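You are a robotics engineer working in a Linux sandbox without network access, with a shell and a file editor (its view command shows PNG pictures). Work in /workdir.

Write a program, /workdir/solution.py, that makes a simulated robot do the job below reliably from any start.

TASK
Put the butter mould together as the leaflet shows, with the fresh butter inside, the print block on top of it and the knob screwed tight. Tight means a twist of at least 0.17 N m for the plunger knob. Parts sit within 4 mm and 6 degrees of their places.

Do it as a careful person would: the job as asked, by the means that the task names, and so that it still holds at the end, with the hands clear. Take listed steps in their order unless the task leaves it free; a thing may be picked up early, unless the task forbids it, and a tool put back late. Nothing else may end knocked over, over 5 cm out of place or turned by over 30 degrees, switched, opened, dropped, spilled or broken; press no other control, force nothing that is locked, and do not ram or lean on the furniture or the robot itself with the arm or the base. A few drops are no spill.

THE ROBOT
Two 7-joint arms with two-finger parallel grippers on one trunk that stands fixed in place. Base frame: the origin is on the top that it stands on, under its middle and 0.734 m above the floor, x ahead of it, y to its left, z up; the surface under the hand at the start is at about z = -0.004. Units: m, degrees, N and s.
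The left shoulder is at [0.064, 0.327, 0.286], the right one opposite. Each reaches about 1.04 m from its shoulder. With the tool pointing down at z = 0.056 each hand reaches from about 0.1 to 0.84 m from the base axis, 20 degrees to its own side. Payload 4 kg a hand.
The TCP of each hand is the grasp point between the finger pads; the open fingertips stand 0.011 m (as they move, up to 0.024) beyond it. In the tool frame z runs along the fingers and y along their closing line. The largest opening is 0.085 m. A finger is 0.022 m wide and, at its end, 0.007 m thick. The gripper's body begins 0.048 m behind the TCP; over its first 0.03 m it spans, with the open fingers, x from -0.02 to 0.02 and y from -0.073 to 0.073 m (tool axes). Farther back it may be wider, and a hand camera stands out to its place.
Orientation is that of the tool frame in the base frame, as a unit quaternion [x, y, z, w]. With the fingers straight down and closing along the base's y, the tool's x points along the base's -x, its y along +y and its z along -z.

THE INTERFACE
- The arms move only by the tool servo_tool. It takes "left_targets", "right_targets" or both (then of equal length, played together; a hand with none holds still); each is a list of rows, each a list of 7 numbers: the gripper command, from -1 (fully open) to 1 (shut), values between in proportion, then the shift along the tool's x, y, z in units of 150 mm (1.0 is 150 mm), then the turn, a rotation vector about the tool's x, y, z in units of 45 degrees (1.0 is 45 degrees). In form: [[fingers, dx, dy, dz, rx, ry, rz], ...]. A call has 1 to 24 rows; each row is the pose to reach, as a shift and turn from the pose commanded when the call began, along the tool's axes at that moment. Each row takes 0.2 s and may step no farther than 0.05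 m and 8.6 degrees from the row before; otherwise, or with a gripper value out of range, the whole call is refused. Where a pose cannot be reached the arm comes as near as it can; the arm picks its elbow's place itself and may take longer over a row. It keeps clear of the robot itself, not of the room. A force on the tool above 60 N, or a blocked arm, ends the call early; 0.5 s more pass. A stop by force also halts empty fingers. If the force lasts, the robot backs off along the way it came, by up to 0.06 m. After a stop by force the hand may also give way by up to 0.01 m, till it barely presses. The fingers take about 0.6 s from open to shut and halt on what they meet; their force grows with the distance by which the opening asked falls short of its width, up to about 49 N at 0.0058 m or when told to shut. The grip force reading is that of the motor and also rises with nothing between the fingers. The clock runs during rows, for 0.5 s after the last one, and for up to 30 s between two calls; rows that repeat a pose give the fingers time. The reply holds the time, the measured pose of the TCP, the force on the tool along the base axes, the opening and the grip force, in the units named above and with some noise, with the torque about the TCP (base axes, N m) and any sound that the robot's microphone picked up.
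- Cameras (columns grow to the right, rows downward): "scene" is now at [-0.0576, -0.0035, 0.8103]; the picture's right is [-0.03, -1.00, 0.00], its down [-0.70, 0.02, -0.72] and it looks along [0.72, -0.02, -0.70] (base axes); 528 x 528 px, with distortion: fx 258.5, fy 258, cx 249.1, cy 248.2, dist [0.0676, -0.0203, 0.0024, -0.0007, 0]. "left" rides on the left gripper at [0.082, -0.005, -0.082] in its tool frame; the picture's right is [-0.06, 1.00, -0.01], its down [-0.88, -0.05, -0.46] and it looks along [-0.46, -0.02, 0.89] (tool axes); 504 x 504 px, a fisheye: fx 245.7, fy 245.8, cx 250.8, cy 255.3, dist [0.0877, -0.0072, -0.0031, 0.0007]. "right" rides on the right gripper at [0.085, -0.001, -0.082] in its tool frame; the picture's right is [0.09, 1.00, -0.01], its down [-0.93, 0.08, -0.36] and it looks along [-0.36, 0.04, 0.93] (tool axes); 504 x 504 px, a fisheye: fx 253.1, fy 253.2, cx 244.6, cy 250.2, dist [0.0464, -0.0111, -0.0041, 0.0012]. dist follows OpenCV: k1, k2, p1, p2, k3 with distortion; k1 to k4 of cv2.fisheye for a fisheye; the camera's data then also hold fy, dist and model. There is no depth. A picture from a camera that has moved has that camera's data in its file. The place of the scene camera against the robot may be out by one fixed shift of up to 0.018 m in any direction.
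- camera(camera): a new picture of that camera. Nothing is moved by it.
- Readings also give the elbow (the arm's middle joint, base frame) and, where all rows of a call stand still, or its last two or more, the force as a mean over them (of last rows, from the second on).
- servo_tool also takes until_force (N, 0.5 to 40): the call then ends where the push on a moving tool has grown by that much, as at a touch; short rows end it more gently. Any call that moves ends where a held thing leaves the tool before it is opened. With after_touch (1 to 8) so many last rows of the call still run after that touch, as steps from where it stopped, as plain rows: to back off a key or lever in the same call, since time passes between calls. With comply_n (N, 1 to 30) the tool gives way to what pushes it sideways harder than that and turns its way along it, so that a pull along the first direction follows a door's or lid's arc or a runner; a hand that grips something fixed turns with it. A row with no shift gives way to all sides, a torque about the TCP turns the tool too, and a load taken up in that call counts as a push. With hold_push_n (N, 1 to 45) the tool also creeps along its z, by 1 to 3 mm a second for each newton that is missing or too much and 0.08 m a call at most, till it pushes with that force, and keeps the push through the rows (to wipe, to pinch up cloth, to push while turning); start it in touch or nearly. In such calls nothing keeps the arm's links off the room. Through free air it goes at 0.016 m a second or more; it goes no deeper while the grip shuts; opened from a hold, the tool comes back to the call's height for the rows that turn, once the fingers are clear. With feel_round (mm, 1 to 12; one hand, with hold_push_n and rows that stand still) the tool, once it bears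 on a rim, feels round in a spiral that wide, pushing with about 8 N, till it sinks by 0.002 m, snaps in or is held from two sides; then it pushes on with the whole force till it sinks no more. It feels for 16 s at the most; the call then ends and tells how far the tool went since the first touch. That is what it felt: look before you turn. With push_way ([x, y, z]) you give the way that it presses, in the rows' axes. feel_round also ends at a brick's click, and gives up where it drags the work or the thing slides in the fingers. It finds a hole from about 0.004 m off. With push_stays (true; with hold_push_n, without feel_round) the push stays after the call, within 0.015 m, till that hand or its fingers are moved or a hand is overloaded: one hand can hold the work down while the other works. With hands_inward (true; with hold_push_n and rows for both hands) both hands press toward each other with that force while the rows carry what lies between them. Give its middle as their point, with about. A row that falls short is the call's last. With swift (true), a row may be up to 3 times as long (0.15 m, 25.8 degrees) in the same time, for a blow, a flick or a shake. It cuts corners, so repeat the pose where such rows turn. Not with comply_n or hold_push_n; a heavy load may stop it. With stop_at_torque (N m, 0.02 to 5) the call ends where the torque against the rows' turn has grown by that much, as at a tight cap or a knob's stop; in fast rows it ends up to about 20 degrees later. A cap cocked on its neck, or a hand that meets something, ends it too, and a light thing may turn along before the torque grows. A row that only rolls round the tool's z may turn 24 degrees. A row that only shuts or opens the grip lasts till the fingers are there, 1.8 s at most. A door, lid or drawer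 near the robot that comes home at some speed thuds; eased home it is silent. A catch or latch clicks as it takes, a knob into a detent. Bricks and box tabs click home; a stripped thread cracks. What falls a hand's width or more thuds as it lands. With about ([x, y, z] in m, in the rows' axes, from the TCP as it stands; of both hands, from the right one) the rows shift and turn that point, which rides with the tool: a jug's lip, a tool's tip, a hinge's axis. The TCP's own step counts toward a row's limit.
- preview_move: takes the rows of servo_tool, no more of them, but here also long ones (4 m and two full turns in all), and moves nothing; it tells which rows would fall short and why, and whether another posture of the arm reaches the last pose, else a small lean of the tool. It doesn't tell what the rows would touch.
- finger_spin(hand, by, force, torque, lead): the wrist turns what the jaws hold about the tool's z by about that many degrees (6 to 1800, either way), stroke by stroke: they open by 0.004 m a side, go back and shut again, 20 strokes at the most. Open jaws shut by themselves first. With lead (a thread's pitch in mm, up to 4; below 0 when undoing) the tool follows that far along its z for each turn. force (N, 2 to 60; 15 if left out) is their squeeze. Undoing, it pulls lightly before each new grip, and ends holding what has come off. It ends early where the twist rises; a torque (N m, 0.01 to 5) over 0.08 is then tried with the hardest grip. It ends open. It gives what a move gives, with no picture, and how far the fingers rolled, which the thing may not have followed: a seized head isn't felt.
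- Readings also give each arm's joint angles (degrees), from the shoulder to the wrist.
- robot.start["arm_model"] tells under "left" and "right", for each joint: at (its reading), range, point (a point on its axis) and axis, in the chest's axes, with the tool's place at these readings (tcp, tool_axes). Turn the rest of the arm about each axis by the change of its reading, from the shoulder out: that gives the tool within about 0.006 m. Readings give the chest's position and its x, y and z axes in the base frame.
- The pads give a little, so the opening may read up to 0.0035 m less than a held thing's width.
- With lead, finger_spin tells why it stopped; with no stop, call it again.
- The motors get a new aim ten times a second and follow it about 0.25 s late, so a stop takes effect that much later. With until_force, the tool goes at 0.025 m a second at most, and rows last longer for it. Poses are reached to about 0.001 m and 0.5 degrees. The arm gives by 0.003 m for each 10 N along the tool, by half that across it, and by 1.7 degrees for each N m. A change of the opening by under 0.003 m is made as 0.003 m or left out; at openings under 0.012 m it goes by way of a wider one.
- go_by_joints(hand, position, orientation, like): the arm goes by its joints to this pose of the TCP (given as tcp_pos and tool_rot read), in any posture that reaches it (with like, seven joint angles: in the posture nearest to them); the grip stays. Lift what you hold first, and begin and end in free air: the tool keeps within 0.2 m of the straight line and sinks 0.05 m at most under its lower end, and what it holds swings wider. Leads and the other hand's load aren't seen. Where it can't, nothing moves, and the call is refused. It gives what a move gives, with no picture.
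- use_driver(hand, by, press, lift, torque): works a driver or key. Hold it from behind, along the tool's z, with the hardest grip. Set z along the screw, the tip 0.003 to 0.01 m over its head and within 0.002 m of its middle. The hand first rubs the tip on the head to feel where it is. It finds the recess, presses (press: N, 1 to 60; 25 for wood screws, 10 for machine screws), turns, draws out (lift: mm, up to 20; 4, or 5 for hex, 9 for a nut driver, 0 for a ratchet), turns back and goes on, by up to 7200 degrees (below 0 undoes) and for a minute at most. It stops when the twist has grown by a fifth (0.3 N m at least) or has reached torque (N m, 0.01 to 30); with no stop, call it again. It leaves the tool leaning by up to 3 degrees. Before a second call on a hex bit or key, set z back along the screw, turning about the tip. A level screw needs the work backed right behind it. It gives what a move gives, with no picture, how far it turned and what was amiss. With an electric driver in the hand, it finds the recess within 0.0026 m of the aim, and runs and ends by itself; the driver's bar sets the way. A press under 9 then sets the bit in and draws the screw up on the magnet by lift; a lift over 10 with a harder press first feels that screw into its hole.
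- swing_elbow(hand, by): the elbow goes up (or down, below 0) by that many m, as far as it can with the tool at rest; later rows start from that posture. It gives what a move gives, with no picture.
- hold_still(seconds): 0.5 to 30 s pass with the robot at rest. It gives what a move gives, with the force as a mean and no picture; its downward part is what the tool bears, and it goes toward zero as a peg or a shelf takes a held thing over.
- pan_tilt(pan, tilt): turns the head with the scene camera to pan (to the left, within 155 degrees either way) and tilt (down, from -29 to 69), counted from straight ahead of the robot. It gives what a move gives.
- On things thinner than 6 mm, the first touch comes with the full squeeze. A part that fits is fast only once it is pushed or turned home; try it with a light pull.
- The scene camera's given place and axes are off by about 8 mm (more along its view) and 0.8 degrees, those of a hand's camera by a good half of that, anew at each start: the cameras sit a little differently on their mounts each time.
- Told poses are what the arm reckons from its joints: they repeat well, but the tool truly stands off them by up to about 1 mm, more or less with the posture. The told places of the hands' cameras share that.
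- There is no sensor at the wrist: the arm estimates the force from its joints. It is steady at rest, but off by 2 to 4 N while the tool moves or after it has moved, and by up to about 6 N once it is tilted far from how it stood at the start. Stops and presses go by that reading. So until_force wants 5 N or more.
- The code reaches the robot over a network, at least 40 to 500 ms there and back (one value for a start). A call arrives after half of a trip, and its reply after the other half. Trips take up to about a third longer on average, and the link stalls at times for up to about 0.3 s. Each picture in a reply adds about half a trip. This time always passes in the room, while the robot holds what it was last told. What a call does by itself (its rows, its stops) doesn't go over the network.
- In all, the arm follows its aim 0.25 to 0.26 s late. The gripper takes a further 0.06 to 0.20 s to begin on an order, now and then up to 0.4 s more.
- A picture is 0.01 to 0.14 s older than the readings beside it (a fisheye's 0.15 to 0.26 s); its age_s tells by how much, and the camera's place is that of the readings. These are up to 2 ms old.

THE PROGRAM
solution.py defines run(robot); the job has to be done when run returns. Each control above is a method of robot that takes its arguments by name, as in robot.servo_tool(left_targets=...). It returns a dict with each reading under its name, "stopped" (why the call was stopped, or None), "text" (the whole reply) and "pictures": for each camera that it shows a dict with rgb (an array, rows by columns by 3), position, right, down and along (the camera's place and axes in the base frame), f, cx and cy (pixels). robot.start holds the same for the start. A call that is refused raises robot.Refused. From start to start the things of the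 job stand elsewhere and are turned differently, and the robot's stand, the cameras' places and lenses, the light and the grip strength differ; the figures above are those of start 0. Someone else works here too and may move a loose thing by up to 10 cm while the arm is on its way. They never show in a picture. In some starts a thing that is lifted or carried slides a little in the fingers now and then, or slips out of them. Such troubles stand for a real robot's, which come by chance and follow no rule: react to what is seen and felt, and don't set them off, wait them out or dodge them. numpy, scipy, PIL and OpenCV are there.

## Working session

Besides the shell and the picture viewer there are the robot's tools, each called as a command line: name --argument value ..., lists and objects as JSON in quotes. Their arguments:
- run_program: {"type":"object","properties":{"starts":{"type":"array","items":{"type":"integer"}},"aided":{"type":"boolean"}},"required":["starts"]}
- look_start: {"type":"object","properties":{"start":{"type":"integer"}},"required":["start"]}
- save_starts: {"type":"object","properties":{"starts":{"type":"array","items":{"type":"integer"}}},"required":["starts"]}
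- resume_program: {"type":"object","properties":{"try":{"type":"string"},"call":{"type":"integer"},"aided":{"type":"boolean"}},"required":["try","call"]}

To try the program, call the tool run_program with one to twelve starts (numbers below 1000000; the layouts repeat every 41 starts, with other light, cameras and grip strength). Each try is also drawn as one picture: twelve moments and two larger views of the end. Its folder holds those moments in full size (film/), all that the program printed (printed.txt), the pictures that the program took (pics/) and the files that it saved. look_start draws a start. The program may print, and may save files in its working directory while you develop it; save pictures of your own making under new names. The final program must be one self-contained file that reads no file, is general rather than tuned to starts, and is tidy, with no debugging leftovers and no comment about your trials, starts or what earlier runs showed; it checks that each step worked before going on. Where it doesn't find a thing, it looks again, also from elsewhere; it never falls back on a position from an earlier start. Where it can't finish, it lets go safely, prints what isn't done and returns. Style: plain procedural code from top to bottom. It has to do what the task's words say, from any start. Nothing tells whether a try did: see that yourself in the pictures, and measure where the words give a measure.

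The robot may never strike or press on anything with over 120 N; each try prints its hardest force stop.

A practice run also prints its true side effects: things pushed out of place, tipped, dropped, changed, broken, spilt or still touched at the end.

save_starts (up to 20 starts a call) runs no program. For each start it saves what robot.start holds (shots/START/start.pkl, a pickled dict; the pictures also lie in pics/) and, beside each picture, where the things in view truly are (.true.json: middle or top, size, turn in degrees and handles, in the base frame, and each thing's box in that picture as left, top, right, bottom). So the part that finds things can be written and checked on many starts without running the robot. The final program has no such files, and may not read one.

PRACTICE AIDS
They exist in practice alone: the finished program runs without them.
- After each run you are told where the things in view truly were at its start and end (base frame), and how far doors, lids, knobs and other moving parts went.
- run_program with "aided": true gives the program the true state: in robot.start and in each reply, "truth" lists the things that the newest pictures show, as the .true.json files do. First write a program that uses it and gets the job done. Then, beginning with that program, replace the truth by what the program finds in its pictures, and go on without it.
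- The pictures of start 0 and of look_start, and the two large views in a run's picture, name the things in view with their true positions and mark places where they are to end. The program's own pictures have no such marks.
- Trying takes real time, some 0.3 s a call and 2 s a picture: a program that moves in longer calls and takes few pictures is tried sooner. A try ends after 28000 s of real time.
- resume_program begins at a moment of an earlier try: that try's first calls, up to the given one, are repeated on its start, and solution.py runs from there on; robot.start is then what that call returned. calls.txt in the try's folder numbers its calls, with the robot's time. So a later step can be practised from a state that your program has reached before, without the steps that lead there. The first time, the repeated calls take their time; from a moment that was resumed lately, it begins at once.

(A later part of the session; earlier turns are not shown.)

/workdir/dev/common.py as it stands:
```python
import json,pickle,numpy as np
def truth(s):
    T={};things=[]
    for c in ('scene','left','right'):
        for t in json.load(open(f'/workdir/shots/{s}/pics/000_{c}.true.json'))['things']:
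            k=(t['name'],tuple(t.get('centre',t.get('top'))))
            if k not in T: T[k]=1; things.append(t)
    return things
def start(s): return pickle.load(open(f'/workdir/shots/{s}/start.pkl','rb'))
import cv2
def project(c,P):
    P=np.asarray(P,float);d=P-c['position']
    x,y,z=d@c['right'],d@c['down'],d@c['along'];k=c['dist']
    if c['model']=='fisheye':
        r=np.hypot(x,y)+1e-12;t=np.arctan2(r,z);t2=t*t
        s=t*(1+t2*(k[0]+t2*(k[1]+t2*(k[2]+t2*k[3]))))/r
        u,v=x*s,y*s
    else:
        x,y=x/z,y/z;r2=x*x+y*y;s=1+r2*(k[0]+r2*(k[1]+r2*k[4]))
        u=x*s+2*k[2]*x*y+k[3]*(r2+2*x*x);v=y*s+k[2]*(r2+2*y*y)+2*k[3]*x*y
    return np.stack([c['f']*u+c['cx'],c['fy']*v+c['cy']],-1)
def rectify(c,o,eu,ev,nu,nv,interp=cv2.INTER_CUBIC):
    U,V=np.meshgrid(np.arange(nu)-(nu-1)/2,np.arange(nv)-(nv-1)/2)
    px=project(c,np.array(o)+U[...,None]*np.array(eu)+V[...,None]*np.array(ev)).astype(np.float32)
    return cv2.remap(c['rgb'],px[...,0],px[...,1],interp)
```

```bash
cd /workdir && cat src/e_survey.py; cat dev/build.py; cat dev/ed.py
```

```text
# ---------------------------------------------------------------- learning where everything is

FOUND = 0.55
RESTING = spread((4, 4, 0.05), (0.05, 0.05, 4))


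def missing():
    return [part for part in job.loose if part.pose is None]


def settle(part):
    """A part that nearly stands on the board does stand on it."""
    level = job.base.pose[2, 3]
    if lean(part.pose[:3, 2]) < 3.5 and abs(part.pose[2, 3] - level) < 0.003:
        part.pose = shift(*moved(part.pose, 0.7 * size(part.kind)[2] * Z)[:2], level) @ turn(Z, heading(part.pose[:, 0]))


def identify(views):
    """Finds the parts that stand on the board, then those across its edge, then those on the table."""
    for drop in scaled("board", (0, 6, 12)):
        for kinds in (("side", "end", "print block", "butter"), ("yoke", "knob")):
            guesses = [guess for kind in kinds if kind in [part.kind for part in missing()]
                       for guess in standing_guesses(views, kind, job.board.pose @ shift(z=-drop), (0.5, 0.27))]
            dbg("identify", drop, [(g.kind, round(s, 2), mm(middle(g))) for s, g in guesses if s > 0.35])  #DBG
            for score, guess in sorted(guesses, key=lambda entry: -entry[0]):
                wanted = [part for part in missing() if part.kind == guess.kind]
                if wanted and score > FOUND and not overlaps(guess):
                    wanted[0].pose = guess.pose
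                    settle(wanted[0])
                    if guess.kind == "side":
                        face_grooves(views, wanted[0])


def board_views(hand):
    way = 1 if hand == "left" else -1
    return look_from(hand, [viewpoint(job.board.pose, way * x, y, 0.315, yaw)
                            for x, (y, yaw) in product((0.1, 0.33), ((0.12, -90), (-0.14, 90)))])


def base_views(hand):
    way = 1 if hand == "left" else -1
    places = ((0, 0.02, 0.225, -90, -15), (way * 0.13, 0, 0.21, 90 + way * 90, 20),
              (0, -0.13, 0.21, 90, 20), (-way * 0.06, 0, 0.225, 90 - way * 90, 0))
    return look_from(hand, [viewpoint(job.base.pose, *place) for place in places])


def feel_level(hand, views):
    """Touches a bare spot of the board with shut fingers; gives how much higher it is than the cameras made it."""
    area = job.board.pose, (0.2, 0.13), 0.004
    bare = cv2.GaussianBlur(plan_view(views, "board", *area)[..., 2], (0, 0), 8, borderType=cv2.BORDER_CONSTANT)
    for spot in level_grid(*area).reshape(-1, 3)[np.argsort(-bare.ravel())]:
        touching = shift(*spot) @ shift(z=finger_reach(0) - 0.001) @ turn(Z, 180) @ turn(Y, 180)
        near, high = shift(z=0.01) @ touching, shift(z=0.1) @ touching
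        if posture(hand, high, touching) is not None and is_clear(near, hand_boxes(0.01), others(job.board), 0.02):
            break
    else:
        raise RuntimeError("no bare spot of the board is within reach")
    travel(hand, high, touching)
    set_fingers(hand, 0)
    move(hand, near, 0.015)
    if move(hand, shift(z=-0.01) @ touching, 0.001, until_force=7):
        raise RuntimeError("the board is not to be felt")
    higher = (tool(hand) - touching)[2, 3]
    dbg("felt", mm(higher), job.reply[f"{hand}_wrist_force"], mm(moved(inv(job.board.pose), spot)))  #DBG
    rise(hand)
    set_fingers(hand, WIDE_OPEN)
    return higher


def survey():
    """Finds the board, the base and the parts, and with them the parts' scale and how the cameras sit."""
    job.scale, job.mount = 0.97, dict.fromkeys((*HANDS, "scene"), np.eye(4))
    for part in job.parts:
        part.pose = None
    hands = [(tool(hand), opening(hand)) for hand in HANDS]
    views = [make_view(name, picture, hands) for name, picture in (job.reply.get("pictures") or {}).items()]
    for hand in HANDS:
        rise(hand, HIGH)
    for hand in HANDS:
        park(hand)
    for pan, tilt in ((0, 58), (25, 50), (-25, 50)):
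        call("pan_tilt", pan=pan, tilt=tilt)
        views += look(*job.mount)
        find_board(views)
        if job.board.pose is not None:
            break
    else:
        raise RuntimeError("the work board is not to be seen")
    find_leaflet(views)
    dbg("board", mm(job.board.pose[:3, 3]), heading(job.board.pose[:, 0]), "leaflet", mm(job.leaflet.pose[:3, 3]), heading(job.leaflet.pose[:, 0]))  #DBG

    views = board_views("right") + board_views("left")
    tops = find_rectangles(views, "base", size("base")[:2], job.board.pose @ shift(z=0.03), (0.3, 0.22), 0.004, 1)
    if not tops:
        raise RuntimeError("the mould's base is not to be seen")
    job.base.pose = tops[0] @ shift(z=-0.03) @ FLIPS[int(tops[0][:, 0] @ job.board.pose[:, 0] < 0)]
    find_leaflet(views)
    close = base_views("left") + base_views("right")
    fit(views + close, [job.base], [spread(10, (0.3, 0.3, 3))], (12, 12, 8, 6, 4, 3), calibrate=True)
    dbg("base", mm(job.base.pose[:3, 3]), heading(job.base.pose[:, 0]), match(views + close, job.base), job.scale)  #DBG
    if match(views + close, job.base) < FOUND:
        raise RuntimeError("the mould's base doesn't look as it should")

    job.board.pose = at_height(job.board.pose, job.base.pose[2, 3])
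    ranges = np.arange(-0.05, 0.051, 0.004), np.arange(-0.04, 0.041, 0.004), np.arange(-4, 4.1, 0.5)
    job.board.pose = best_pose(views, job.board, [job.board.pose @ shift(x, y) @ turn(Z, yaw)
                                                  for x, y, yaw in product(*ranges)])
    fit(copies(views), [job.board], [spread((4, 4, 0.001), (0.001, 0.001, 1))])
    find_leaflet(views)
    dbg("board", mm(job.board.pose[:3, 3]), heading(job.board.pose[:, 0]), "leaflet", mm(job.leaflet.pose[:3, 3]), heading(job.leaflet.pose[:, 0]))  #DBG
    identify(views)
    found = [part for part in [job.base, *job.loose] if part.pose is not None]
    fit(views + close, found, [spread(3, 3)] * len(found), (4, 3, 2, 2), calibrate=True)
    for part in found:
        settle(part)

    correction = shift(z=feel_level("right", views))
    for part in others(None):
        part.pose = correction @ part.pose
    for view in views[0], views[-1]:
        job.mount[view.name] = inv(view.told) @ correction @ view.told @ job.mount[view.name]
    job.surveyed = True
    dbg("survey scale", job.scale, [(p.kind, mm(middle(p)), round(heading(p.pose[:, 0]), 1), round(match(views, p), 2)) for p in found])  #DBG


def track(views, part, belief, least, guesses=()):
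    """Measures a part anew near where it was. False, and nothing changed, if it matches by less than least."""
    before = part.pose
    starts = [(0.06, before, (2, 2, 2)), (0, before, (10, 8, 6, 4, 3, 2))]
    starts += [(0, guess, (3, 2, 2, 2)) for guess in guesses]
    results = []
    for trust, start, reaches in starts:
        part.pose, tried = start, copies(views)
        fit(tried, [part], [belief], reaches)
        score = match(tried, part) or 0.0
        results.append((score + trust, score, part.pose))
    _, score, pose = max(results, key=lambda result: result[0])
    dbg("track", part.kind, " | ".join("%s%.2f %s" % ("*" if r[2] is pose else "", r[1], delta(before, r[2]) if r[2] is pose else "") for i, r in enumerate(results) if i < 2 or r[2] is pose))  #DBG
    part.pose = pose if score >= least else before
    return score >= least


def views_around(point, radius, height, count):
    """Views of a point from all round, by the nearer hand; from other sides after each setback."""
    hand = min(HANDS, key=lambda hand: norm((SHOULDER[hand] - point)[:2]) + 0.3 * norm(tool(hand)[:2, 3] - point[:2]))
    yaws = heading(point - SHOULDER[hand]) + (np.arange(count) + 0.4 * job.setbacks) * 360 / count
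    return look_from(hand, [viewpoint(shift(*point[:2]) @ turn(Z, yaw), -radius, 0, height, 0) for yaw in yaws])


def close_views(guess):
    """Views from just high enough for the fingers to pass over the parts nearby."""
    near = [part for part in [guess, job.base, *job.loose] if part.pose is not None and norm(middle(part) - middle(guess)) < 0.25]
    top = max(corners(part)[:, 2].max() for part in near)
    return views_around(middle(guess), 0.07, max(0.195, top + 0.125), 3)


def examine(views, guess):
    """Tells from close views which way up a guess lies; gives how well it matches then, and the fitted part."""
    kind, core = guess.kind, cores(guess.kind)[0].mean(1)
    fitted = [try_pose(views, kind, guess.pose @ about(core, way), spread(4, 6)) for way in LOOKALIKES[kind]]
    dbg("examine", kind, mm(middle(guess)), *("%.2f(%d)" % (s, lean(g.pose[:3, 2])) for s, g in fitted[:8]))  #DBG
    _, guess = max(fitted, key=lambda entry: entry[0] + 0.02 * (lean(entry[1].pose[:3, 2]) < 10) - overlaps(entry[1]))
    if kind == "print block":
        face_stud(views, guess)
    if kind == "butter" and guess.pose[2, 2] < 0:
        guess.pose = flipped(guess, FLIPS[2])
    score, guess = try_pose(views, kind, guess.pose, spread(3, 3))
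    return score - 0.5 * overlaps(guess), guess


def distinct(guesses, distance):
    """The guessed parts, best first, but for those that lie near a better one."""
    kept = []
    for _, guess in sorted(guesses, key=lambda entry: -entry[0]):
        if all(norm(middle(guess) - middle(other)) > distance for other in kept):
            kept.append(guess)
    return kept


def finds_around(place, kind, last):
    """Yields (match, part) for what looks like that kind of part near a place, each one seen from close up."""
    views, centre = views_around(place, 0.12, 0.3, 4), shift(*place[:2], job.board.pose[2, 3])
    guesses = fallen_guesses(views, kind, centre, 0.22) + standing_guesses(views, kind, centre, (0.24, 0.24))
    guesses = [(score, guess) for score, guess in guesses if not overlaps(guess)]
    if last is not None:
        score, guess = try_pose(views, kind, last, spread(4, 4))
        guesses.append((score + 0.1, guess))
    guesses = [(score, guess) for score, guess in guesses if score > 0.42]
    dbg("seek", kind, mm(place), *("%.2f%s" % (s, np.round(middle(g), 3)) for s, g in sorted(guesses, key=lambda entry: -entry[0])[:3]))  #DBG
    for lead in distinct(guesses, 0.05)[:3]:
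        views = close_views(lead)
        rivals = [guess for guess in distinct(guesses, 0.008) if norm(middle(guess) - middle(lead)) < 0.05]
        yield max((examine(views, rival) for rival in rivals[:3]), key=lambda entry: entry[0])


def seek(part):
    """Finds a part whose place is in doubt: around that place, and unless it is plain there, all over the board."""
    last, best, pose = part.pose, FOUND, None
    places = ([] if last is None else [middle(part)]) + list(moved(job.board.pose, np.outer((0, 0.33, -0.33), X)))
    part.pose = None
    for score, guess in (find for place in places for find in finds_around(place, part.kind, last)):
        dbg("examined", part.kind, score, mm(middle(guess)), lean(guess.pose[:3, 2]))  #DBG
        if score > 0.5 and last is not None and norm((guess.pose - last)[:2, 3]) < 0.14:
            score += 0.08
        if score > best:
            best, pose = score, guess.pose
        if best > 0.68 + 0.03 * job.setbacks:
            break
    if pose is None:
        job.setbacks += 2
        raise RuntimeError(f"the {part.kind} is not to be found")
    part.pose = pose
    settle(part)


"""build.py [final] | with EXTRA.py | resume RUN CALL EXTRA.py: concatenates src/*.py into solution.py.
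resume embeds the job state of the last camera call <= CALL and runs experiment() from EXTRA.py"""
import sys,glob,pickle,base64
text=''.join(open(f).read() for f in sorted(glob.glob('/workdir/src/*.py')))
if 'final' in sys.argv: text=''.join(l for l in text.splitlines(True) if '#DBG' not in l)
else:
    if 'with' in sys.argv: text+='\n\n'+open(sys.argv[2]).read()
    if 'resume' in sys.argv:
        L=pickle.load(open(f'/workdir/runs/{sys.argv[2]}/log.pkl','rb'))['log'][:int(sys.argv[3])]
        st=[e['state'] for e in L if e.get('state')][-1]
        text+='\n\n'+open(sys.argv[4]).read()+f'''
def run(robot):
    import pickle,base64
    vars(job).update(pickle.loads(base64.b64decode({base64.b64encode(pickle.dumps(st))!r})))
    job.robot=robot;job.reply=robot.hold_still(seconds=0.5)
    experiment()
'''
    text+=open('/workdir/dev/wrap.py').read()
compile(text,'solution.py','exec');open('/workdir/solution.py','w').write(text);print(len(text.splitlines()),'lines')
def sub(p,a,b):
    p='/workdir/src/'+p;t=open(p).read();assert t.count(a)==1,(p,a,t.count(a));open(p,'w').write(t.replace(a,b))
```

```bash
cd /workdir && sed -n 1,330p src/f_job.py
```

```text
# ---------------------------------------------------------------- the mould

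# The leaflet's steps: the kind of part, and its x, y, z (mm) and yaw on the base.
SEATS = [("side", 0, -33, 18, 0), ("side", 0, 33, 18, 180), ("end", -55, 0, 30, 90), ("end", 55, 0, 30, 90),
         ("yoke", -75, 0, 61, 90), ("yoke", 75, 0, 61, 90), ("butter", 0, 0, 30, 0),
         ("print block", 0, 0, 70, 0), ("knob", 0, 0, 98, 0)]
# In mm: how far above its seat a part begins to go in, and how far above it the fingers may let go.
WAY_IN = {"side": 12, "end": 54, "yoke": 23, "butter": 54, "print block": 14, "knob": 12}
LET_GO = {"side": 4, "end": 10, "yoke": 6, "butter": 35, "print block": 6, "knob": 10.5}
# From attempt to attempt: a part's shift on the base in mm, or the knob's tip in degrees.
NUDGES = (0, 0), (0, 0), (0.8, 0.8), (-0.8, -0.8), (0.8, -0.8), (-0.8, 0.8)
KNOB_TIPS = 0, 4, -4, 0, 8, -8
THREAD_LENGTH, THREAD_PITCH = 8.5, 1.25
TIGHT = 0.35
MOST_SETBACKS = 10


def seated(*kinds):
    return [part for part in job.loose if part.seat and (not kinds or part.kind in kinds)]


def open_seats():
    return [seat for seat in SEATS if seat not in [part.seat for part in job.loose]]


def seat_pose(seat):
    """Where a part belongs; the ends and yokes follow the sides, which have some play, and the knob its stud."""
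    kind, x, y, z, yaw = seat
    if kind == "knob" and seated("print block"):
        return seated("print block")[0].pose @ shift(z=size("print block")[2])
    frame, skew = job.base.pose, 0
    if kind in ("end", "yoke") and len(seated("side")) == 2:
        far, near = (moved(inv(frame) @ side.pose, size("side")[2] * Z)
                     for side in sorted(seated("side"), key=lambda side: side.seat))
        frame, skew = frame @ shift(*(far + near)[:2] / 2), heading(near - far) - 90
    return frame @ shift(*scaled(kind, (x, y, z))) @ turn(Z, yaw + skew)


def nearest_turn(part, seat):
    """Of the poses in which a part fits its seat, the one turned least from its own."""
    place = seat_pose(seat)
    yaw = heading((inv(place) @ part.pose)[:, 0])
    return place @ turn(Z, {"side": 0, "knob": yaw}.get(part.kind, 180 * round(yaw / 180)))


def sits(part, seat):
    """Whether a part is in its seat; the knob may still stand up on the thread."""
    place = new_part(part.kind, nearest_turn(part, seat))
    off = middle(part) - middle(place)
    dbg("sits", seat, mm(off), delta(place.pose, part.pose))  #DBG
    height, angle = (0.012, 8) if part.kind == "knob" else (0.002, 4.5)
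    return norm(off[:2]) < 0.0033 and -0.006 < off[2] < height and angle_between(place.pose, part.pose) < angle


def track_mould(views):
    """Measures the base anew, also if it was moved, and with it a held part and those that guide it in."""
    before, belief = job.base.pose, spread((3, 3, 0.05), (0.01, 0.01, 2))
    if not track(views, job.base, belief, 0.6):
        steps = np.arange(-0.12, 0.121, 0.005)
        grid = [before @ shift(x, y) for x, y in product(steps, steps)]
        guesses = [best_pose(views, job.base, [pose @ turn(Z, yaw) for pose in grid]) for yaw in range(-45, 46, 3)]
        if not track(views, job.base, belief, 0.4, guesses):
            raise RuntimeError("the mould is not where it was")
    for part in seated():
        part.pose = job.base.pose @ inv(before) @ part.pose
    guides = seated("side", "print block")
    parts, beliefs = [job.base, *guides], [belief] + [spread((0.5, 0.5, 0.01), (0.05, 0.05, 0.3))] * len(guides)
    if job.held:
        parts, beliefs = parts + [job.held.part], beliefs + [spread(1, (0.1, 1, 0.3), tool(job.held.hand))]
    was = parts[-1].pose  #DBG
    fit(views, parts, beliefs, (2, 2, 2))
    dbg("guides", [delta(nearest_turn(p, p.seat), p.pose) for p in guides], "last", delta(was, parts[-1].pose))  #DBG


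# ---------------------------------------------------------------- choosing a grip

# In mm: how far the fingertips go over a part.
GRIP_DEPTH = {"side": 24, "end": 22, "yoke": 10.5, "butter": 15, "print block": 12.5, "knob": 23}


def grip_frames(kind):
    """Turns of a part's frame that put y along a line to close the jaws on, and z toward the hand."""
    lines = [turn(Z, yaw) for yaw in range(0, 180, 15)] if kind == "knob" else [np.eye(4), turn(Z, 90), turn(X, 90)]
    return [line @ turn(Y, face) @ turn(Z, flip) for line in lines for face in (0, 90, 180, 270) for flip in (0, 180)]


def grips(kind):
    """The ways to hold a part, each with the tool's pose in the part's frame.

    For more reach the hand may come at a yoke askew; the jaws then tip it into line.
    """
    for core, frame in product(cores(kind), grip_frames(kind)):
        length, width, height = norm(frame[:3, :3].T * np.ptp(core, axis=1), axis=1)
        if width > 0.07:
            continue
        can_place = frame[2, 2] > 0.9 and abs(width - size(kind)[1]) < 0.001
        offsets = (0,) if kind == "knob" else (0, 0.1, -0.1, 0.2, -0.2, 0.3, -0.3)
        leans = [(tilt, 0) for tilt in range(-48, 49, 12)] + [(0, 8), (0, -8), (0, 15), (0, -15)] * (kind == "yoke")
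        for offset, share, (tilt, askew) in product(offsets, (1, 0.7), leans):
            depth = share * min(scaled(kind, GRIP_DEPTH[kind]), height - 0.002)
            corner = 0.008 * np.cos(np.radians(tilt)) + 0.011 * abs(np.sin(np.radians(tilt)))
            pads = shift(*core.mean(1)) @ frame @ shift(offset * length, 0, height / 2 - depth + corner)
            pose, approach = (pads @ turn(Y, 180 + tilt) @ turn(X, roll) @ shift(z=0.008 - finger_reach(width))
                              for roll in (0, askew))
            cost = abs(offset) * (40 if kind == "butter" else 10) + 6 * (1 - share) + abs(tilt) / 20 + abs(askew) / 6
            yield SimpleNamespace(pose=pose, approach=approach, width=width, can_place=can_place, cost=cost)


def reach_cost(hand, pose):
    """How awkward it is for a hand to come down to a pose from the carrying height; infinite if it can't."""
    angles = posture(hand, pose, backed(pose, 0.04), above(hand, pose)) if lean(-pose[:3, 2]) < 55 else None
    if angles is None:
        return np.inf
    across = max(0, -pose[1, 3] * np.sign(SHOULDER[hand][1]))
    return lean(-pose[:3, 2]) / 20 + abs(angles[2]) / 30 + (angles[6] / 200) ** 2 + 4 * across


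def ways_to_take(parts, choice, toward):
    """The ways to pick up one of the parts with one of the grips, easiest first."""
    ways = []
    for grip, part, hand in product(choice, parts, HANDS):
        pose = part.pose @ grip.approach
        cost = grip.cost + reach_cost(hand, pose) + 2 * norm(middle(part) - toward)
        for used, tried in job.failed_grips:
            cost += 0.7 * (hand == used) + 1.6 * (norm((pose - tried)[:, 3]) < 0.007) * (1 + (norm(pose - tried) < 0.1))
        if cost < np.inf:
            ways += [SimpleNamespace(cost=cost + extra, part=part, hand=hand, grip=grip, gape=grip.width + play)
                     for extra, play in ((0, min(0.024, WIDE_OPEN - grip.width)), (0.8, 0.008))]
    for way in sorted(ways, key=lambda way: way.cost):
        part, shut = way.part, hand_boxes(way.grip.width + 0.002)
        pose = part.pose @ way.grip.approach
        if (is_clear(part.pose @ way.grip.pose, shut, [part], 0) and is_clear(pose, shut, others(part), 0.001)
                and all(is_clear(backed(pose, up), hand_boxes(way.gape), others(part), 0.0015) for up in (0, 0.03))):
            yield way


def pose_at_seat(hand, part, grip_pose, width, seat):
    """The easiest pose of the tool with a part, held that way, in its seat. None if the hand doesn't fit there."""
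    yaws = range(0, 360, {"side": 360, "knob": 30}.get(part.kind, 180))
    homes = sorted((seat_pose(seat) @ turn(Z, yaw) @ grip_pose for yaw in yaws), key=lambda home: reach_cost(hand, home))
    for home in homes:
        highest = shift(z=scaled(part.kind, LET_GO[part.kind])) @ home
        if reach_cost(hand, home) < np.inf and can_open(highest, width, part):
            return home
    return None


def can_open(pose, width, part):
    return all(is_clear(pose, hand_boxes(width + play), others(part), 0.0005) for play in (0, 0.008))


# ---------------------------------------------------------------- taking and placing

def close_on(hand, part, grip):
    """Eases the jaws shut to a little under a part's width: some 20 N on wood, 2 N on the soft butter."""
    squeezes, least, rows = (0.0026, 0.004), 10, 1
    if part.kind == "butter":
        squeezes, least, rows = (0.0019, 0.002, 0.0022, 0.0025, 0.003), 1.3, 20
    for squeeze in squeezes:
        set_fingers(hand, grip.width - squeeze + 0.006)
        set_fingers(hand, grip.width - squeeze, rows)
        force = job.reply[f"{hand}_finger_force"]
        dbg("grip", part.kind, mm(grip.width), mm(opening(hand)), force)  #DBG
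        if force > least:
            break
    if not (force > least and -0.0055 < opening(hand) - grip.width < 0.003):
        raise RuntimeError(f"the fingers missed the {part.kind}")
    off = inv(part.pose @ grip.approach) @ tool(hand)
    part.pose = tool(hand) @ inv(grip.pose @ twist([off[0, 3], 0, off[2, 3], 0, rotation_vector(off)[1], 0]))
    job.held = SimpleNamespace(hand=hand, part=part, width=grip.width)


def let_go(hand):
    """Opens the jaws a little, draws the hand clear of what they held, and opens them wide."""
    if job.held and job.held.hand == hand:
        job.held = None
    set_fingers(hand, min(opening(hand) + 0.009, WIDE_OPEN))
    if job.held:
        move(hand, job.aimed[hand] @ shift(z=-0.07), 0.01)
    elif tool(hand)[2, 3] < CARRY_HEIGHT - 0.01:
        move(hand, backed(job.aimed[hand], 0.04), 0.01)
    set_fingers(hand, WIDE_OPEN)


def track_held(views):
    """Measures how the held part lies between the pads, where it may have slid and turned."""
    hand, part = job.held.hand, job.held.part
    pads = tool(hand) @ shift(z=finger_reach(job.held.width) - 0.008)
    for slide, tip, least in ((0.012, 20, 0.7), (0.024, 40, 0.4)):
        slides = [pads @ shift(x, 0, z) for x, z in product(np.arange(-slide, slide + 0.001, 0.002), repeat=2)]
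        turns = [turn(Y, pitch) @ inv(pads) @ part.pose for pitch in np.arange(-tip, tip + 1, 2.5)]
        guesses = [best_pose(views, part, slides @ turned) for turned in turns]
        if track(views, part, spread((2, 1, 2), (0.1, 3, 0.2), pads), least, guesses):
            return
    raise RuntimeError(f"the {part.kind} is not in the fingers as it was")


def pick(way):
    hand, part, grip = way.hand, way.part, way.grip
    dbg("pick", part.kind, hand, "cost %.2f" % way.cost, mm(middle(part)), delta(np.eye(4), grip.approach), way.gape)  #DBG
    job.doubted = [part]
    job.failed_grips.append((hand, part.pose @ grip.approach))
    travel(hand, above(hand, part.pose @ grip.approach), part.pose @ grip.approach)
    for height in (0.04, 0.03):
        if not track(look(hand), part, RESTING, max(0.5 - 0.04 * job.setbacks, 0.35)):
            raise RuntimeError(f"the {part.kind} is not where it was")
        job.asked[hand] = WIDE_OPEN if height > 0.03 else way.gape
        move(hand, backed(part.pose @ grip.approach, height))
    if not move(hand, part.pose @ grip.approach, 0.004, until_force=8):
        raise RuntimeError(f"the fingers met something on their way to the {part.kind}")
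    close_on(hand, part, grip)
    job.failed_grips.clear()
    move(hand, shift(z=0.02) @ job.aimed[hand], 0.007)
    rise(hand)


def aim(seat):
    """Looks at the held part and the mould with both hands; gives the tool's pose with that part in its seat."""
    views = look(*HANDS)
    track_held(views)
    track_mould(views)
    return nearest_turn(job.held.part, seat) @ inv(job.held.part.pose) @ tool(job.held.hand)


def rub(hand, centre, radius):
    """Moves the hand once round a small level circle, so that a part which bears on a rim slips off it."""
    follow(hand, [shift(*radius * turn(Z, yaw)[:3, 0]) @ centre for yaw in range(0, 400, 20)] + [centre])


def nudged(home, attempt):
    """The tool's pose, varied for a further attempt: shifted a little, or with the knob tipped about its head."""
    hand, part = job.held.hand, job.held.part
    if part.kind == "knob":
        head = moved(inv(tool(hand)) @ part.pose, cores("knob")[0].mean(1))
        return home @ about(head, turn(Y, KNOB_TIPS[attempt]))
    return shift(*job.base.pose[:3, :2] @ NUDGES[attempt] / 1000) @ home


def lower_in(seat, home):
    """Lowers the held part into its seat as far as the fingers fit. False if it sticks before that."""
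    hand, part, width = job.held.hand, job.held.part, job.held.width
    way_in, highest = scaled(part.kind, (WAY_IN[part.kind], LET_GO[part.kind]))
    stop = scaled("knob", THREAD_LENGTH - 1.5) if part.kind == "knob" else -0.0005
    while not can_open(shift(z=stop) @ home, width, part):
        stop += 0.0005
        if stop > highest + 0.003:
            raise RuntimeError(f"the {part.kind} has slid so that the fingers are in the way")
    move(hand, shift(z=way_in + 0.003) @ home, 0.004)
    for radius in (0,) if part.kind == "butter" else (0, 0.0015, 0.0025):
        if radius:
            rub(hand, at_height(home, tool(hand)[2, 3] - 0.002), radius)
        move(hand, shift(z=stop) @ home, 0.002, until_force=8)
        short = part.pose[2, 3] - seat_pose(seat)[2, 3]
        dbg("lowered", part.kind, "stop", mm(stop), "short", mm(short), delta(nearest_turn(part, seat), part.pose))  #DBG
        if short < np.clip(highest + 0.0005, stop + 0.0012, stop + 0.003):
            return True
    return False


def catch_thread():
    """Rubs the knob round on the stud. True if it plainly sinks on, or if the print block follows a light pull."""
    hand, knob, block = job.held.hand, job.held.part, seated("print block")[0]
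    on_thread = seat_pose(SEATS[-1])[2, 3] + scaled("knob", THREAD_LENGTH)
    centre = at_height(job.aimed[hand], on_thread - 0.0015 + (tool(hand) - knob.pose)[2, 3])
    for radius in (0.0015, 0.003):
        rub(hand, centre, radius)
        dbg("rubbed", mm(knob.pose[2, 3] - on_thread))  #DBG
        if knob.pose[2, 3] < on_thread + 0.0003 and track(look(*HANDS), knob, spread(0.5, 0.5), 0.75):
            return True
    move(hand, shift(z=0.009) @ centre, 0.002)
    lifted = shift(z=knob.pose[2, 3] - on_thread) @ block.pose
    caught = best_pose(look(*HANDS), block, [block.pose, lifted]) is lifted
    dbg("pulled", caught)  #DBG
    if caught:
        move(hand, centre, 0.002, until_force=6)
    return caught


def place(seat):
    hand, part = job.held.hand, job.held.part
    home = pose_at_seat(hand, part, inv(part.pose) @ tool(hand), job.held.width, seat)
    if home is None:
        raise RuntimeError(f"the {part.kind} can't be put in as it is held")
    travel(hand, above(hand, home, max(CARRY_HEIGHT, tool(hand)[2, 3])), home)
    watch(OTHER[hand], seat_pose(seat)[:3, 3], [home])
    hover = shift(z=scaled(part.kind, WAY_IN[part.kind] + 8))
    move(hand, hover @ aim(seat), 0.02)
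    if part.kind != "butter":
        set_fingers(hand, 0)
    for attempt in range(len(NUDGES)):
        home = nudged(aim(seat), attempt)
        if lower_in(seat, home) and (part.kind != "knob" or catch_thread()):
            break
        move(hand, hover @ home, 0.008)
    else:
        raise RuntimeError(f"the {part.kind} doesn't go in")
    let_go(hand)
    part.pose = shift(z=scaled("knob", THREAD_LENGTH) * (part.kind == "knob")) @ nearest_turn(part, seat)
    views = look(*HANDS)
    track_mould(views)
    if not (track(views, part, spread(1, 1), 0.5) and sits(part, seat)):
        seek(part)
        if not sits(part, seat):
            raise RuntimeError(f"the {part.kind} doesn't sit in its place")
    part.seat, job.doubted, job.setbacks = seat, [], 0
    rise(hand)


def free_spots(hand, part, grip_pose):
    """Poses of the tool that set a held part down on the board, on the face away from the hand; easiest first."""
    rest = inv(min(grip_frames(part.kind), key=lambda frame: frame[:, 2] @ grip_pose[:, 2]))
    half = np.abs(rest[:3, :3]) @ size(part.kind) / 2
    on_spot = shift(z=half[2]) @ rest @ shift(z=-size(part.kind)[2] / 2) @ grip_pose
    spots = []
    for x, y, yaw in product(np.arange(-0.33, 0.34, 0.03), np.arange(-0.12, 0.13, 0.02), range(0, 360, 90)):
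        spot = job.board.pose @ shift(x, y) @ turn(Z, yaw)
        cost = reach_cost(hand, spot @ on_spot) + 5 * abs(norm(spot[:2, 3] - SHOULDER[hand][:2]) - 0.5)
        if cost < np.inf and (np.abs((x, y)) + np.abs(moved(turn(Z, yaw), half))[:2] < size("board")[:2] / 2).all():
            spots.append((cost, spot))
    for margin, (_, spot) in product((0.035, 0.02, 0.008), sorted(spots, key=lambda entry: entry[0])):
        room = np.array([[(-side, side) for side in half[:2] + margin] + [(0.002, 2 * half[2])]])
        if is_clear(spot, room, others(part), 0):
            yield spot @ on_spot


def set_down():
    hand, part = job.held.hand, job.held.part
    spots = list(islice(free_spots(hand, part, inv(part.pose) @ tool(hand)), 40))
    if not spots:
        raise RuntimeError(f"there is no room to put the {part.kind} down")
```

```bash
cd /workdir && sed -n 330,620p src/f_job.py; cat dev/wrap.py; cat dev/off.py; cat dev/t40.py
```

```text
        raise RuntimeError(f"there is no room to put the {part.kind} down")
    spot = next((spot for spot in spots if can_open(spot, job.held.width, part)), spots[0])
    job.doubted = [part]
    park(OTHER[hand])
    rise(hand)
    travel(hand, above(hand, spot), spot)
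    move(hand, shift(z=0.03) @ spot, 0.02)
    move(hand, spot, 0.002, until_force=7)
    let_go(hand)
    rise(hand)


# ---------------------------------------------------------------- turning a fallen part over

def meeting_pose(grip_poses):
    """Where to hold a part in the air so that both hands reach their grips on it. None if there is no such pose."""
    left, right = (-grip_poses[hand][:3, 2] for hand in ("left", "right"))
    across, up = (left - right) / norm(left - right), (left + right) / norm(left + right)
    level = np.eye(4)
    level[:3, :3] = np.cross(across, up), across, up
    level = level @ shift(*-sum(grip_poses.values())[:3, 3] / 2)
    for pitch, yaw, x in product((0, -30, 30), (0, 25, -25), (0.56, 0.48)):
        pose = shift(x, 0, 0.25) @ turn(Z, yaw) @ turn(Y, pitch) @ level
        if all(posture(hand, pose @ grip, pose @ grip @ shift(z=-0.08)) is not None
               and is_clear(pose @ grip, hand_boxes(WIDE_OPEN), [job.leaflet, *seated()], 0.04)
               for hand, grip in grip_poses.items()):
            return pose
    return None


def plan_handover(giver, part, held_at, width, seat):
    """The other hand's grip to take a part over and seat it, and the part's pose meanwhile. None if there is none."""
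    taker, alone = OTHER[giver], [new_part(part.kind, np.eye(4))]
    choice = [grip for grip in grips(part.kind) if grip.can_place and angle_between(grip.pose, grip.approach) < 1
              and -0.75 < grip.pose[:, 2] @ held_at[:, 2] < 0.2]
    for grip in sorted(choice, key=lambda grip: grip.cost):
        if all(gap_between(held_at @ shift(z=-away), hand_boxes(width + play), grip.pose @ shift(z=-short),
                           hand_boxes(grip.width + gape)) > 0.004
               for play, away, gape, short in ((0, 0, 0.014, 0), (0.009, 0, 0, 0), (0, 0, 0.014, 0.025),
                                               (0.009, 0.025, 0, 0))):
            pose = meeting_pose({giver: held_at, taker: grip.pose})
            if (pose is not None and is_clear(grip.pose, hand_boxes(grip.width + 0.002), alone, 0)
                    and pose_at_seat(taker, part, grip.pose, grip.width, seat) is not None):
                return grip, pose
    return None


def hand_over(seat):
    """Passes the held part to the other hand, which takes it by its top."""
    giver, taker, part = job.held.hand, OTHER[job.held.hand], job.held.part
    held_at = inv(part.pose) @ tool(giver)
    plan = plan_handover(giver, part, held_at, job.held.width, seat)
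    if plan is None:
        raise RuntimeError(f"the {part.kind} can't be passed on as it is held")
    grip, pose = plan
    dbg("handover", part.kind, "cost %.2f" % grip.cost, delta(np.eye(4), grip.pose))  #DBG
    travel(giver, pose @ held_at, pose @ held_at @ shift(z=-0.08))
    travel(taker, pose @ grip.pose @ shift(z=-0.08), pose @ grip.pose)
    track_held(look(*HANDS))
    job.asked[taker] = grip.width + 0.014
    move(taker, part.pose @ grip.pose @ shift(z=-0.035), 0.01)
    track_held(look(*HANDS))
    if not move(taker, part.pose @ grip.pose, 0.004, until_force=8):
        raise RuntimeError(f"the fingers met something on their way to the {part.kind}")
    close_on(taker, part, grip)
    let_go(giver)
    park(giver)


# ---------------------------------------------------------------- the leaflet's steps

def plan_push(part):
    """A hand, and the first and last pose of its shut fingers, to slide a part to where it can be taken. Or None."""
    lying, heights = part.pose, corners(part)[:, 2]
    yaws = [heading(axis) + turned for turned in (0, 180, 15, -15, 165, 195) for axis in lying.T[:3] if abs(axis[2]) < 0.7]
    gap = 0.012 + 0.4 * np.ptp(heights)
    for distance, yaw in product((0.04, 0.08, 0.12), yaws):
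        frame = shift(*middle(part)[:2], heights.min() + 0.005) @ turn(Z, yaw)
        steps = [shift(*along * frame[:3, 0]) for along in np.arange(0, distance + gap, 0.01)]
        goal = shift(*distance * frame[:3, 0]) @ lying
        if ((np.abs((inv(job.board.pose) @ goal)[:2, 3]) > size("board")[:2] / 2 - 0.02).any()
                or not all(is_clear(shift(z=0.003) @ step @ lying, solid(part.kind), others(part), -0.002) for step in steps)):
            continue
        rear = moved(inv(frame), corners(part))[:, 0].min()
        firsts = [frame @ shift(rear - gap, aside, finger_reach(0)) @ turn(Z, spin) @ turn(Y, 180)
                  for aside, spin in product((0, 0.008, -0.008), (90, -90))]
        for first, hand in product(firsts, HANDS[::1 if lying[1, 3] < 0 else -1]):
            if (posture(hand, above(hand, first), first, steps[-1] @ first) is not None
                    and all(is_clear(step @ first, hand_boxes(0), others(part), 0.002) for step in steps)):
                part.pose = goal
                can_take = any(ways_to_take([part], grips(part.kind), middle(part)))
                part.pose = lying
                if can_take:
                    return hand, first, steps[-1] @ first
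                break
    return None


def push(hand, first, last):
    park(OTHER[hand])
    travel(hand, above(hand, first), first, last)
    set_fingers(hand, 0)
    move(hand, shift(z=0.04) @ first)
    if move(hand, first, 0.004, until_force=8):
        move(hand, last, 0.004, until_force=8)
    let_go(hand)


def make_room(part):
    """Carries or slides a part that is hemmed in to a free spot, or else its nearest neighbour."""
    job.setbacks += 1
    near = [other for other in job.loose if not other.seat and norm(middle(other) - middle(part)) < 0.15]
    for other in sorted(near, key=lambda other: norm(middle(other) - middle(part))):
        job.doubted = [other]
        for way in ways_to_take([other], grips(other.kind), middle(other)):
            park(OTHER[way.hand])
            pick(way)
            set_down()
            return
        plan = plan_push(other)
        if plan:
            dbg("push", other.kind, plan[0], mm(plan[1][:3, 3]), mm(plan[2][:3, 3]))  #DBG
            push(*plan)
            return
    job.doubted = [part]
    raise RuntimeError(f"no hand can take the {part.kind}")


def fill(seat):
    """Puts a part into a seat: directly, or by way of the other hand if it has fallen over."""
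    kind, point = seat[0], seat_pose(seat)[:3, 3]
    parts = [part for part in job.loose if part.kind == kind and not part.seat]
    parts = [part for part in parts if lean(part.pose[:3, 2]) > 20] or parts
    for way in ways_to_take(parts, [grip for grip in grips(kind) if grip.can_place], point):
        home = pose_at_seat(way.hand, way.part, way.grip.pose, way.grip.width, seat)
        if home is not None:
            watch(OTHER[way.hand], point, [way.part.pose @ way.grip.approach, home])
            pick(way)
            place(seat)
            return
    for way in islice(ways_to_take(parts, grips(kind), point), 100):
        if plan_handover(way.hand, way.part, way.grip.pose, way.grip.width, seat):
            park(OTHER[way.hand])
            pick(way)
            hand_over(seat)
            place(seat)
            return
    make_room(parts[0])


def hold_base():
    """Presses an end of the base down with the two spread fingertips of one hand; gives that hand."""
    for tilt, (hand, yaw) in product((40, 33), (("left", 0), ("right", 180), ("left", 180), ("right", 0))):
        tips = job.base.pose @ turn(Z, yaw) @ shift(*scaled("base", (95, 0, 37)))
        pose = tips @ turn(Y, 180 + tilt) @ turn(Z, 180) @ shift(z=-finger_reach(WIDE_OPEN))
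        start = shift(z=0.03) @ pose @ shift(z=-0.06)
        if posture(hand, start, pose) is not None and clear_of_leaflet(start, 0.02):
            break
    else:
        raise RuntimeError("no hand can hold the mould's base")
    park(OTHER[hand])
    rise(hand)
    travel(hand, within_reach(hand, at_height(start, CARRY_HEIGHT)))
    travel(hand, start, pose)
    move(hand, shift(z=0.012) @ pose, 0.015)
    move(hand, pose, 0.004, until_force=8)
    follow(hand, [job.aimed[hand]] * 10, hold_push_n=30, push_way=(-pose[2, :3]).tolist(), push_stays=True)
    return hand


def release_base(hand):
    move(hand, shift(z=0.015) @ tool(hand), 0.005)
    move(hand, job.aimed[hand] @ shift(z=-0.06), 0.015)


def over_knob(hand):
    """The tool's pose for gripping the screwed-down knob, with the wrist wound back for half a turn."""
    centred = job.base.pose @ shift(z=scaled("knob", SEATS[-1][3] + 17) + finger_reach(size("knob")[1]))
    poses = [centred @ turn(Z, yaw) @ turn(Y, 180) for yaw in range(0, 360, 10)]
    return min((pose for pose in poses if reach_cost(hand, pose) < np.inf),
               key=lambda pose: abs(posture(hand, pose)[6] * JOINT_SIGNS[hand][6] + 85))


def tighten():
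    """Screws the knob down in half turns, centred on the mould anew for each, until a fresh grip turns it no more."""
    knob, stud = seated("knob")[0], moved(job.base.pose, scaled("knob", SEATS[-1][1:4]))
    width, pitch = size("knob")[1], scaled("knob", THREAD_PITCH)
    job.doubted = [knob]
    hand = OTHER[hold_base()]
    start = over_knob(hand)
    travel(hand, above(hand, start), start)
    height = knob.pose[2, 3] - stud[2]
    on_base = inv(job.base.pose) @ start
    for stroke in range(22):
        if stroke % 3 == 0:
            track_mould(look(*HANDS))
        job.asked[hand] = width + 0.014
        move(hand, shift(z=max(height, 0)) @ job.base.pose @ on_base, 0.008)
        free = call("finger_spin", hand=hand, by=170, lead=float(1000 * pitch), torque=TIGHT)
        took_twist = "torque asked for" in str(job.reply["stopped"])
        if not free and (not took_twist or job.reply["fingers rolled"] < 30):
            break
        height -= pitch * job.reply["fingers rolled"] / 360
    let_go(hand)
    release_base(OTHER[hand])
    watch(OTHER[hand], stud, [start])
    knob.pose = nearest_turn(knob, SEATS[-1])
    views = look(*HANDS)
    track_mould(views)
    down = track(views, knob, spread(1.5, 0.5), 0.5) and knob.pose[2, 3] - stud[2] < 0.002
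    if not (took_twist and down):
        raise RuntimeError("the knob is not tight yet")
    job.tight, job.doubted = True, []
    for part in seated("side", "yoke", "print block"):
        if track(views, part, spread(1, 0.5), 0.6) and not sits(part, part.seat):
            part.seat = None


# ---------------------------------------------------------------- the job

def stand_clear():
    """Puts down what is still held and lifts both hands clear of the work."""
    for hand in HANDS:
        if not (job.held and job.held.hand == hand):
            if job.asked[hand] < WIDE_OPEN:
                let_go(hand)
            rise(hand)
    if job.held:
        set_down()


def settle_doubts():
    """Looks for the parts whose place is in doubt, and notes whether they sit in a seat."""
    while job.doubted or missing():
        part = (job.doubted or missing()).pop()
        part.seat = None
        seek(part)
        part.seat = next((seat for seat in open_seats() if seat[0] == part.kind and sits(part, seat)), None)


def withdraw():
    """Leaves the work with empty hands; what can't be put in a free spot is lowered where it is."""
    for attempt in range(3):
        try:
            if job.held and attempt:
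                move(job.held.hand, at_height(job.aimed[job.held.hand], 0), until_force=8)
                let_go(job.held.hand)
            stand_clear()
            for hand in HANDS:
                park(hand)
            return
        except (RuntimeError, job.robot.Refused) as trouble:
            print(f"Setback: {trouble}.")


def run(robot):
    job.robot, job.reply, job.asked = robot, robot.start, dict.fromkeys(HANDS, WIDE_OPEN)
    job.aimed = {hand: tool(hand) for hand in HANDS}
    job.held, job.doubted, job.failed_grips = None, [], []
    job.surveyed, job.tight, job.setbacks = False, False, 0
    job.board, job.leaflet, job.base = new_part("board"), new_part("leaflet"), new_part("base")
    job.loose = [new_part(seat[0]) for seat in SEATS]
    job.parts = [job.board, job.leaflet, job.base, *job.loose]

    while not job.tight and job.setbacks < MOST_SETBACKS:
        try:
            if not job.surveyed:
                survey()
            stand_clear()
            settle_doubts()
            if open_seats():
                fill(open_seats()[0])
            else:
                tighten()
        except (RuntimeError, job.robot.Refused) as trouble:
            dbg("TROUBLE", trouble)  #DBG
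            print(f"Setback: {trouble}.")
            job.setbacks += 1
    withdraw()

    undone = [f"{seat[0]} not in its place" for seat in open_seats()] + ([] if job.tight else ["knob not tight"])
    print("Not done: " + ", ".join(undone) + "." if undone else "The mould is together and the knob is tight.")


# ================= development wrapper =================
import pickle as _pickle, copy as _copy, time as _time, traceback as _tb
_LOG, _TXT = [], []
def mm(x): return np.round(np.asarray(x) * 1000, 1).tolist()
def delta(a, b):
    d = inv(a) @ b
    return "d%s r%s" % (mm(d[:3, 3]), np.round(np.degrees(rotation_vector(d)), 1).tolist())
def dbg(*a): _TXT.append("    " + " ".join(("%.4g" % x if isinstance(x, float) else str(x)) for x in a).replace("np.float64", "").replace("np.float32", ""))
def _state(): return _copy.deepcopy({k: v for k, v in vars(job).items() if k not in ("robot", "reply", "views")})
class _Proxy:
    def __init__(s, r): s.r, s.start, s.Refused = r, {k: v for k, v in r.start.items() if k != "truth"}, r.Refused
    def __getattr__(s, name):
        def f(**kw):
            n = len(_LOG) + 1
            try: r = getattr(s.r, name)(**kw)
            except s.Refused as e:
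                _LOG.append(dict(name=name, kw=kw, refused=str(e))); _TXT.append(f"{n} {name} REFUSED {e}"); raise
            e = dict(name=name, kw=kw, reply={k: v for k, v in r.items() if k != "pictures"}, state=_state() if name == "camera" else None)
            e["pictures"] = {c: {k: v for k, v in p.items() if k != "rgb"} for c, p in (r.get("pictures") or {}).items()}
            _LOG.append(e)
            h = kw.get("hand") or ("left" if "left_targets" in kw else "right" if "right_targets" in kw else None)
            if h:
                known = ("clock", "left_", "right_", "chest", "head", "left joints allow", "right joints allow")
                extra = [l for l in r["text"].split("\n") if not l.startswith(known)]
                opts = {k: v for k, v in kw.items() if k not in ("hand", "position", "orientation", "like", h + "_targets")}
                _TXT.append(f"{n} t{r['clock']} {name[:5]} {h[0]} {opts or ''} p{mm(r[h + '_tcp_pos'])} F{r[h + '_wrist_force']} w{mm(r[h + '_gripper_width'])} g{r[h + '_finger_force']}" + (f" q{np.round(r[h + '_joint angles']).astype(int).tolist()}" if name != "servo_tool" else "") + (f" {extra}" if extra else ""))
            elif name != "hold_still": _TXT.append(f"{n} {name} {list(kw.values())}")
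            return {k: v for k, v in r.items() if k != "truth"}
        return f
_run = run
def run(robot):
    t0 = _time.process_time()
    try: _run(_Proxy(robot))
    except Exception:
        _TXT.append(_tb.format_exc()); print(_tb.format_exc().strip().split("\n")[-1][:200])
    print("cpu %.0f calls %d" % (_time.process_time() - t0, len(_LOG)))
    open("log.txt", "w").write("\n".join(_TXT) + "\n")
    _pickle.dump(dict(log=_LOG, start={k: v for k, v in robot.start.items()}, end=_state()), open("log.pkl", "wb"))
"offline harness: exec the src files and load survey logs"
import sys,glob,time; sys.path.insert(0,'/workdir/dev')
from common import truth,start,pickle
for f in sorted(glob.glob('/workdir/src/*.py')): exec(compile(open(f).read(),f,'exec'))
def mm(x): return np.round(np.asarray(x) * 1000, 1).tolist()
def delta(a, b):
    d = inv(a) @ b
    return "d%s r%s" % (mm(d[:3, 3]), np.round(np.degrees(rotation_vector(d)), 1).tolist())
VERBOSE=[True]
def dbg(*a):
    if VERBOSE[0]: print("    " + " ".join(("%.4g" % x if isinstance(x, float) else str(x)) for x in a).replace("np.float64", "").replace("np.float32", ""))
np.set_printoptions(precision=2,suppress=True,linewidth=170)
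KIND={'mould base':'base','long mould side':'side','short mould end':'end','yoke':'yoke','print block':'print block','block of fresh butter':'butter','plunger knob':'knob','black work board':'board'}
def tpose(r,h):
    M=shift(*r[h+'_tcp_pos']);M[:3,:3]=Rotation.from_quat(r[h+'_tool_rot']).as_matrix();return M
def hands_of(r): return [(tpose(r,h),r[h+'_gripper_width']) for h in HANDS]
def true_parts(T):
    out=[]
    for t in T:
        if t['name'] in KIND:
            k=KIND[t['name']];z=t['centre'][2] if k=='board' else t['centre'][2]-t['size'][2]/2
            out.append(new_part(k,shift(*t['centre'][:2],z)@turn(Z,t['yaw']+(90 if k in('end','yoke') else 0))))
    return out
def reset(): job.scale=0.97;job.mount={n:np.eye(4) for n in(*HANDS,'scene')};job.parts=[]
def load(s):
    L=pickle.load(open(glob.glob(f'/workdir/runs/00[56]_start{s}/log.pkl')[0],'rb'));reset()
    return [make_view(r['cam'],r['pictures'][r['cam']],hands_of(r['read'])) for r in L[:16]]
def overlay(views,parts,z=1.6,nc=2,out='/workdir/view/m.png',crop=None):
    ims=[]
    for v in views:
        im=cv2.resize(v.image.astype(np.uint8),None,fx=z,fy=z,interpolation=cv2.INTER_CUBIC)
        for p in parts:
            for a in project(v,visible_edges(v,p))[:,:2]: cv2.line(im,*[tuple(np.round(((q+.5)*z-.5)*8).astype(int)) for q in a],(255,0,255),1,cv2.LINE_AA,3)
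        c=crop or (0,504,0,504);ims.append(im[int(c[2]*z):int(c[3]*z),int(c[0]*z):int(c[1]*z)])
    while len(ims)%nc: ims.append(ims[0]*0)
    M=np.vstack([np.hstack(ims[i:i+nc]) for i in range(0,len(ims),nc)])[:,:,::-1]
    if out: cv2.imwrite(out,M)
    return M
SETS=(0,2,3,4,7,9,17,27,29,34,38)

def true_job(s):
    "job state from the saved truth of a start"
    reset();T=truth(s);job.scale=[t for t in T if t['name']=='mould base'][0]['size'][0]/.22;P=true_parts(T)
    job.base=[p for p in P if p.kind=='base'][0];job.board=new_part('board',job.base.pose@shift(0,-.06*job.scale));job.loose=[p for p in P if p.kind not in('board','base')]
    lf=[t for t in T if 'leaflet' in t['name']]
    job.leaflet=new_part('leaflet',shift(*lf[0]['centre'][:2],lf[0]['foot_top_z'][0]+.004)@turn(Z,lf[0]['yaw']+LEAFTURN)@shift(0,-.097)@turn(X,-29) if lf else None)
    job.parts=[job.board,job.leaflet,job.base,*job.loose];job.held={}
LEAFTURN=0
def runlog(name):
    d=glob.glob(f'/workdir/runs/{name}')[0];R=pickle.load(open(d+'/log.pkl','rb'));R['dir']=d;return R
def set_state(st):
    import copy
    vars(job).update(copy.deepcopy(st))
def view_at(R,n,state=True):
    "the view taken by call n (1-based); also restores the job's state of that moment"
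    e=R['log'][n-1];c=e['kw']['camera'];p=dict(e['pictures'][c])
    k=-sum(x['name']=='camera' for x in R['log'][n-1:]);f=[f for f in sorted(glob.glob(R['dir']+'/pics/*.png'),key=lambda f:int(f.split('/')[-1].split('_')[0])) if '/000_' not in f][k];assert c in f
    p['rgb']=cv2.imread(f)[:,:,::-1].copy()
    r=[x['reply'] for x in R['log'][:n] if 'reply' in x and 'clock' in x['reply']][-1]
    if state: set_state(e['state']);job.reply=r
    v=make_view(c,p,hands_of(r));v.n=n;return v
def cams(R): return [i+1 for i,e in enumerate(R['log']) if e['name']=='camera']
def crop(v,parts,z=3,half=(110,110),at=None,draw=True):
    c=project(v,middle(parts[0]) if at is None else at);c=np.clip(c,half,504-np.array(half)).astype(int)
    return overlay([v],parts if draw else [],z,1,None,(c[0]-half[0],c[0]+half[0],c[1]-half[1],c[1]+half[1]))
def sheet(ims,nc):
    h=min(i.shape[0] for i in ims);w=min(i.shape[1] for i in ims);ims=[i[:h,:w] for i in ims]
    while len(ims)%nc: ims.append(ims[0]*0)
    cv2.imwrite('/workdir/view/m.png',np.vstack([np.hstack(ims[i:i+nc]) for i in range(0,len(ims),nc)]))
from off import *
for d in sorted(glob.glob('/workdir/runs/'+sys.argv[1])):
    R=runlog(d.split('/')[-1])
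    st=[e['state'] for e in R['log'] if e.get('state') and e['state']['surveyed']]
    if not st: continue
    st=st[0];T=[t for t in R['start']['truth'] if 'base' in t['name']][0]
    print(d.split('/')[-1],mm(st['base'].pose[:3,3]-(*T['centre'][:2],T['foot_top_z'][0])),'scale %.3f %.3f'%(st['scale'],T['size'][0]/.22),[mm(st['mount'][h][:3,3]) for h in HANDS])
```

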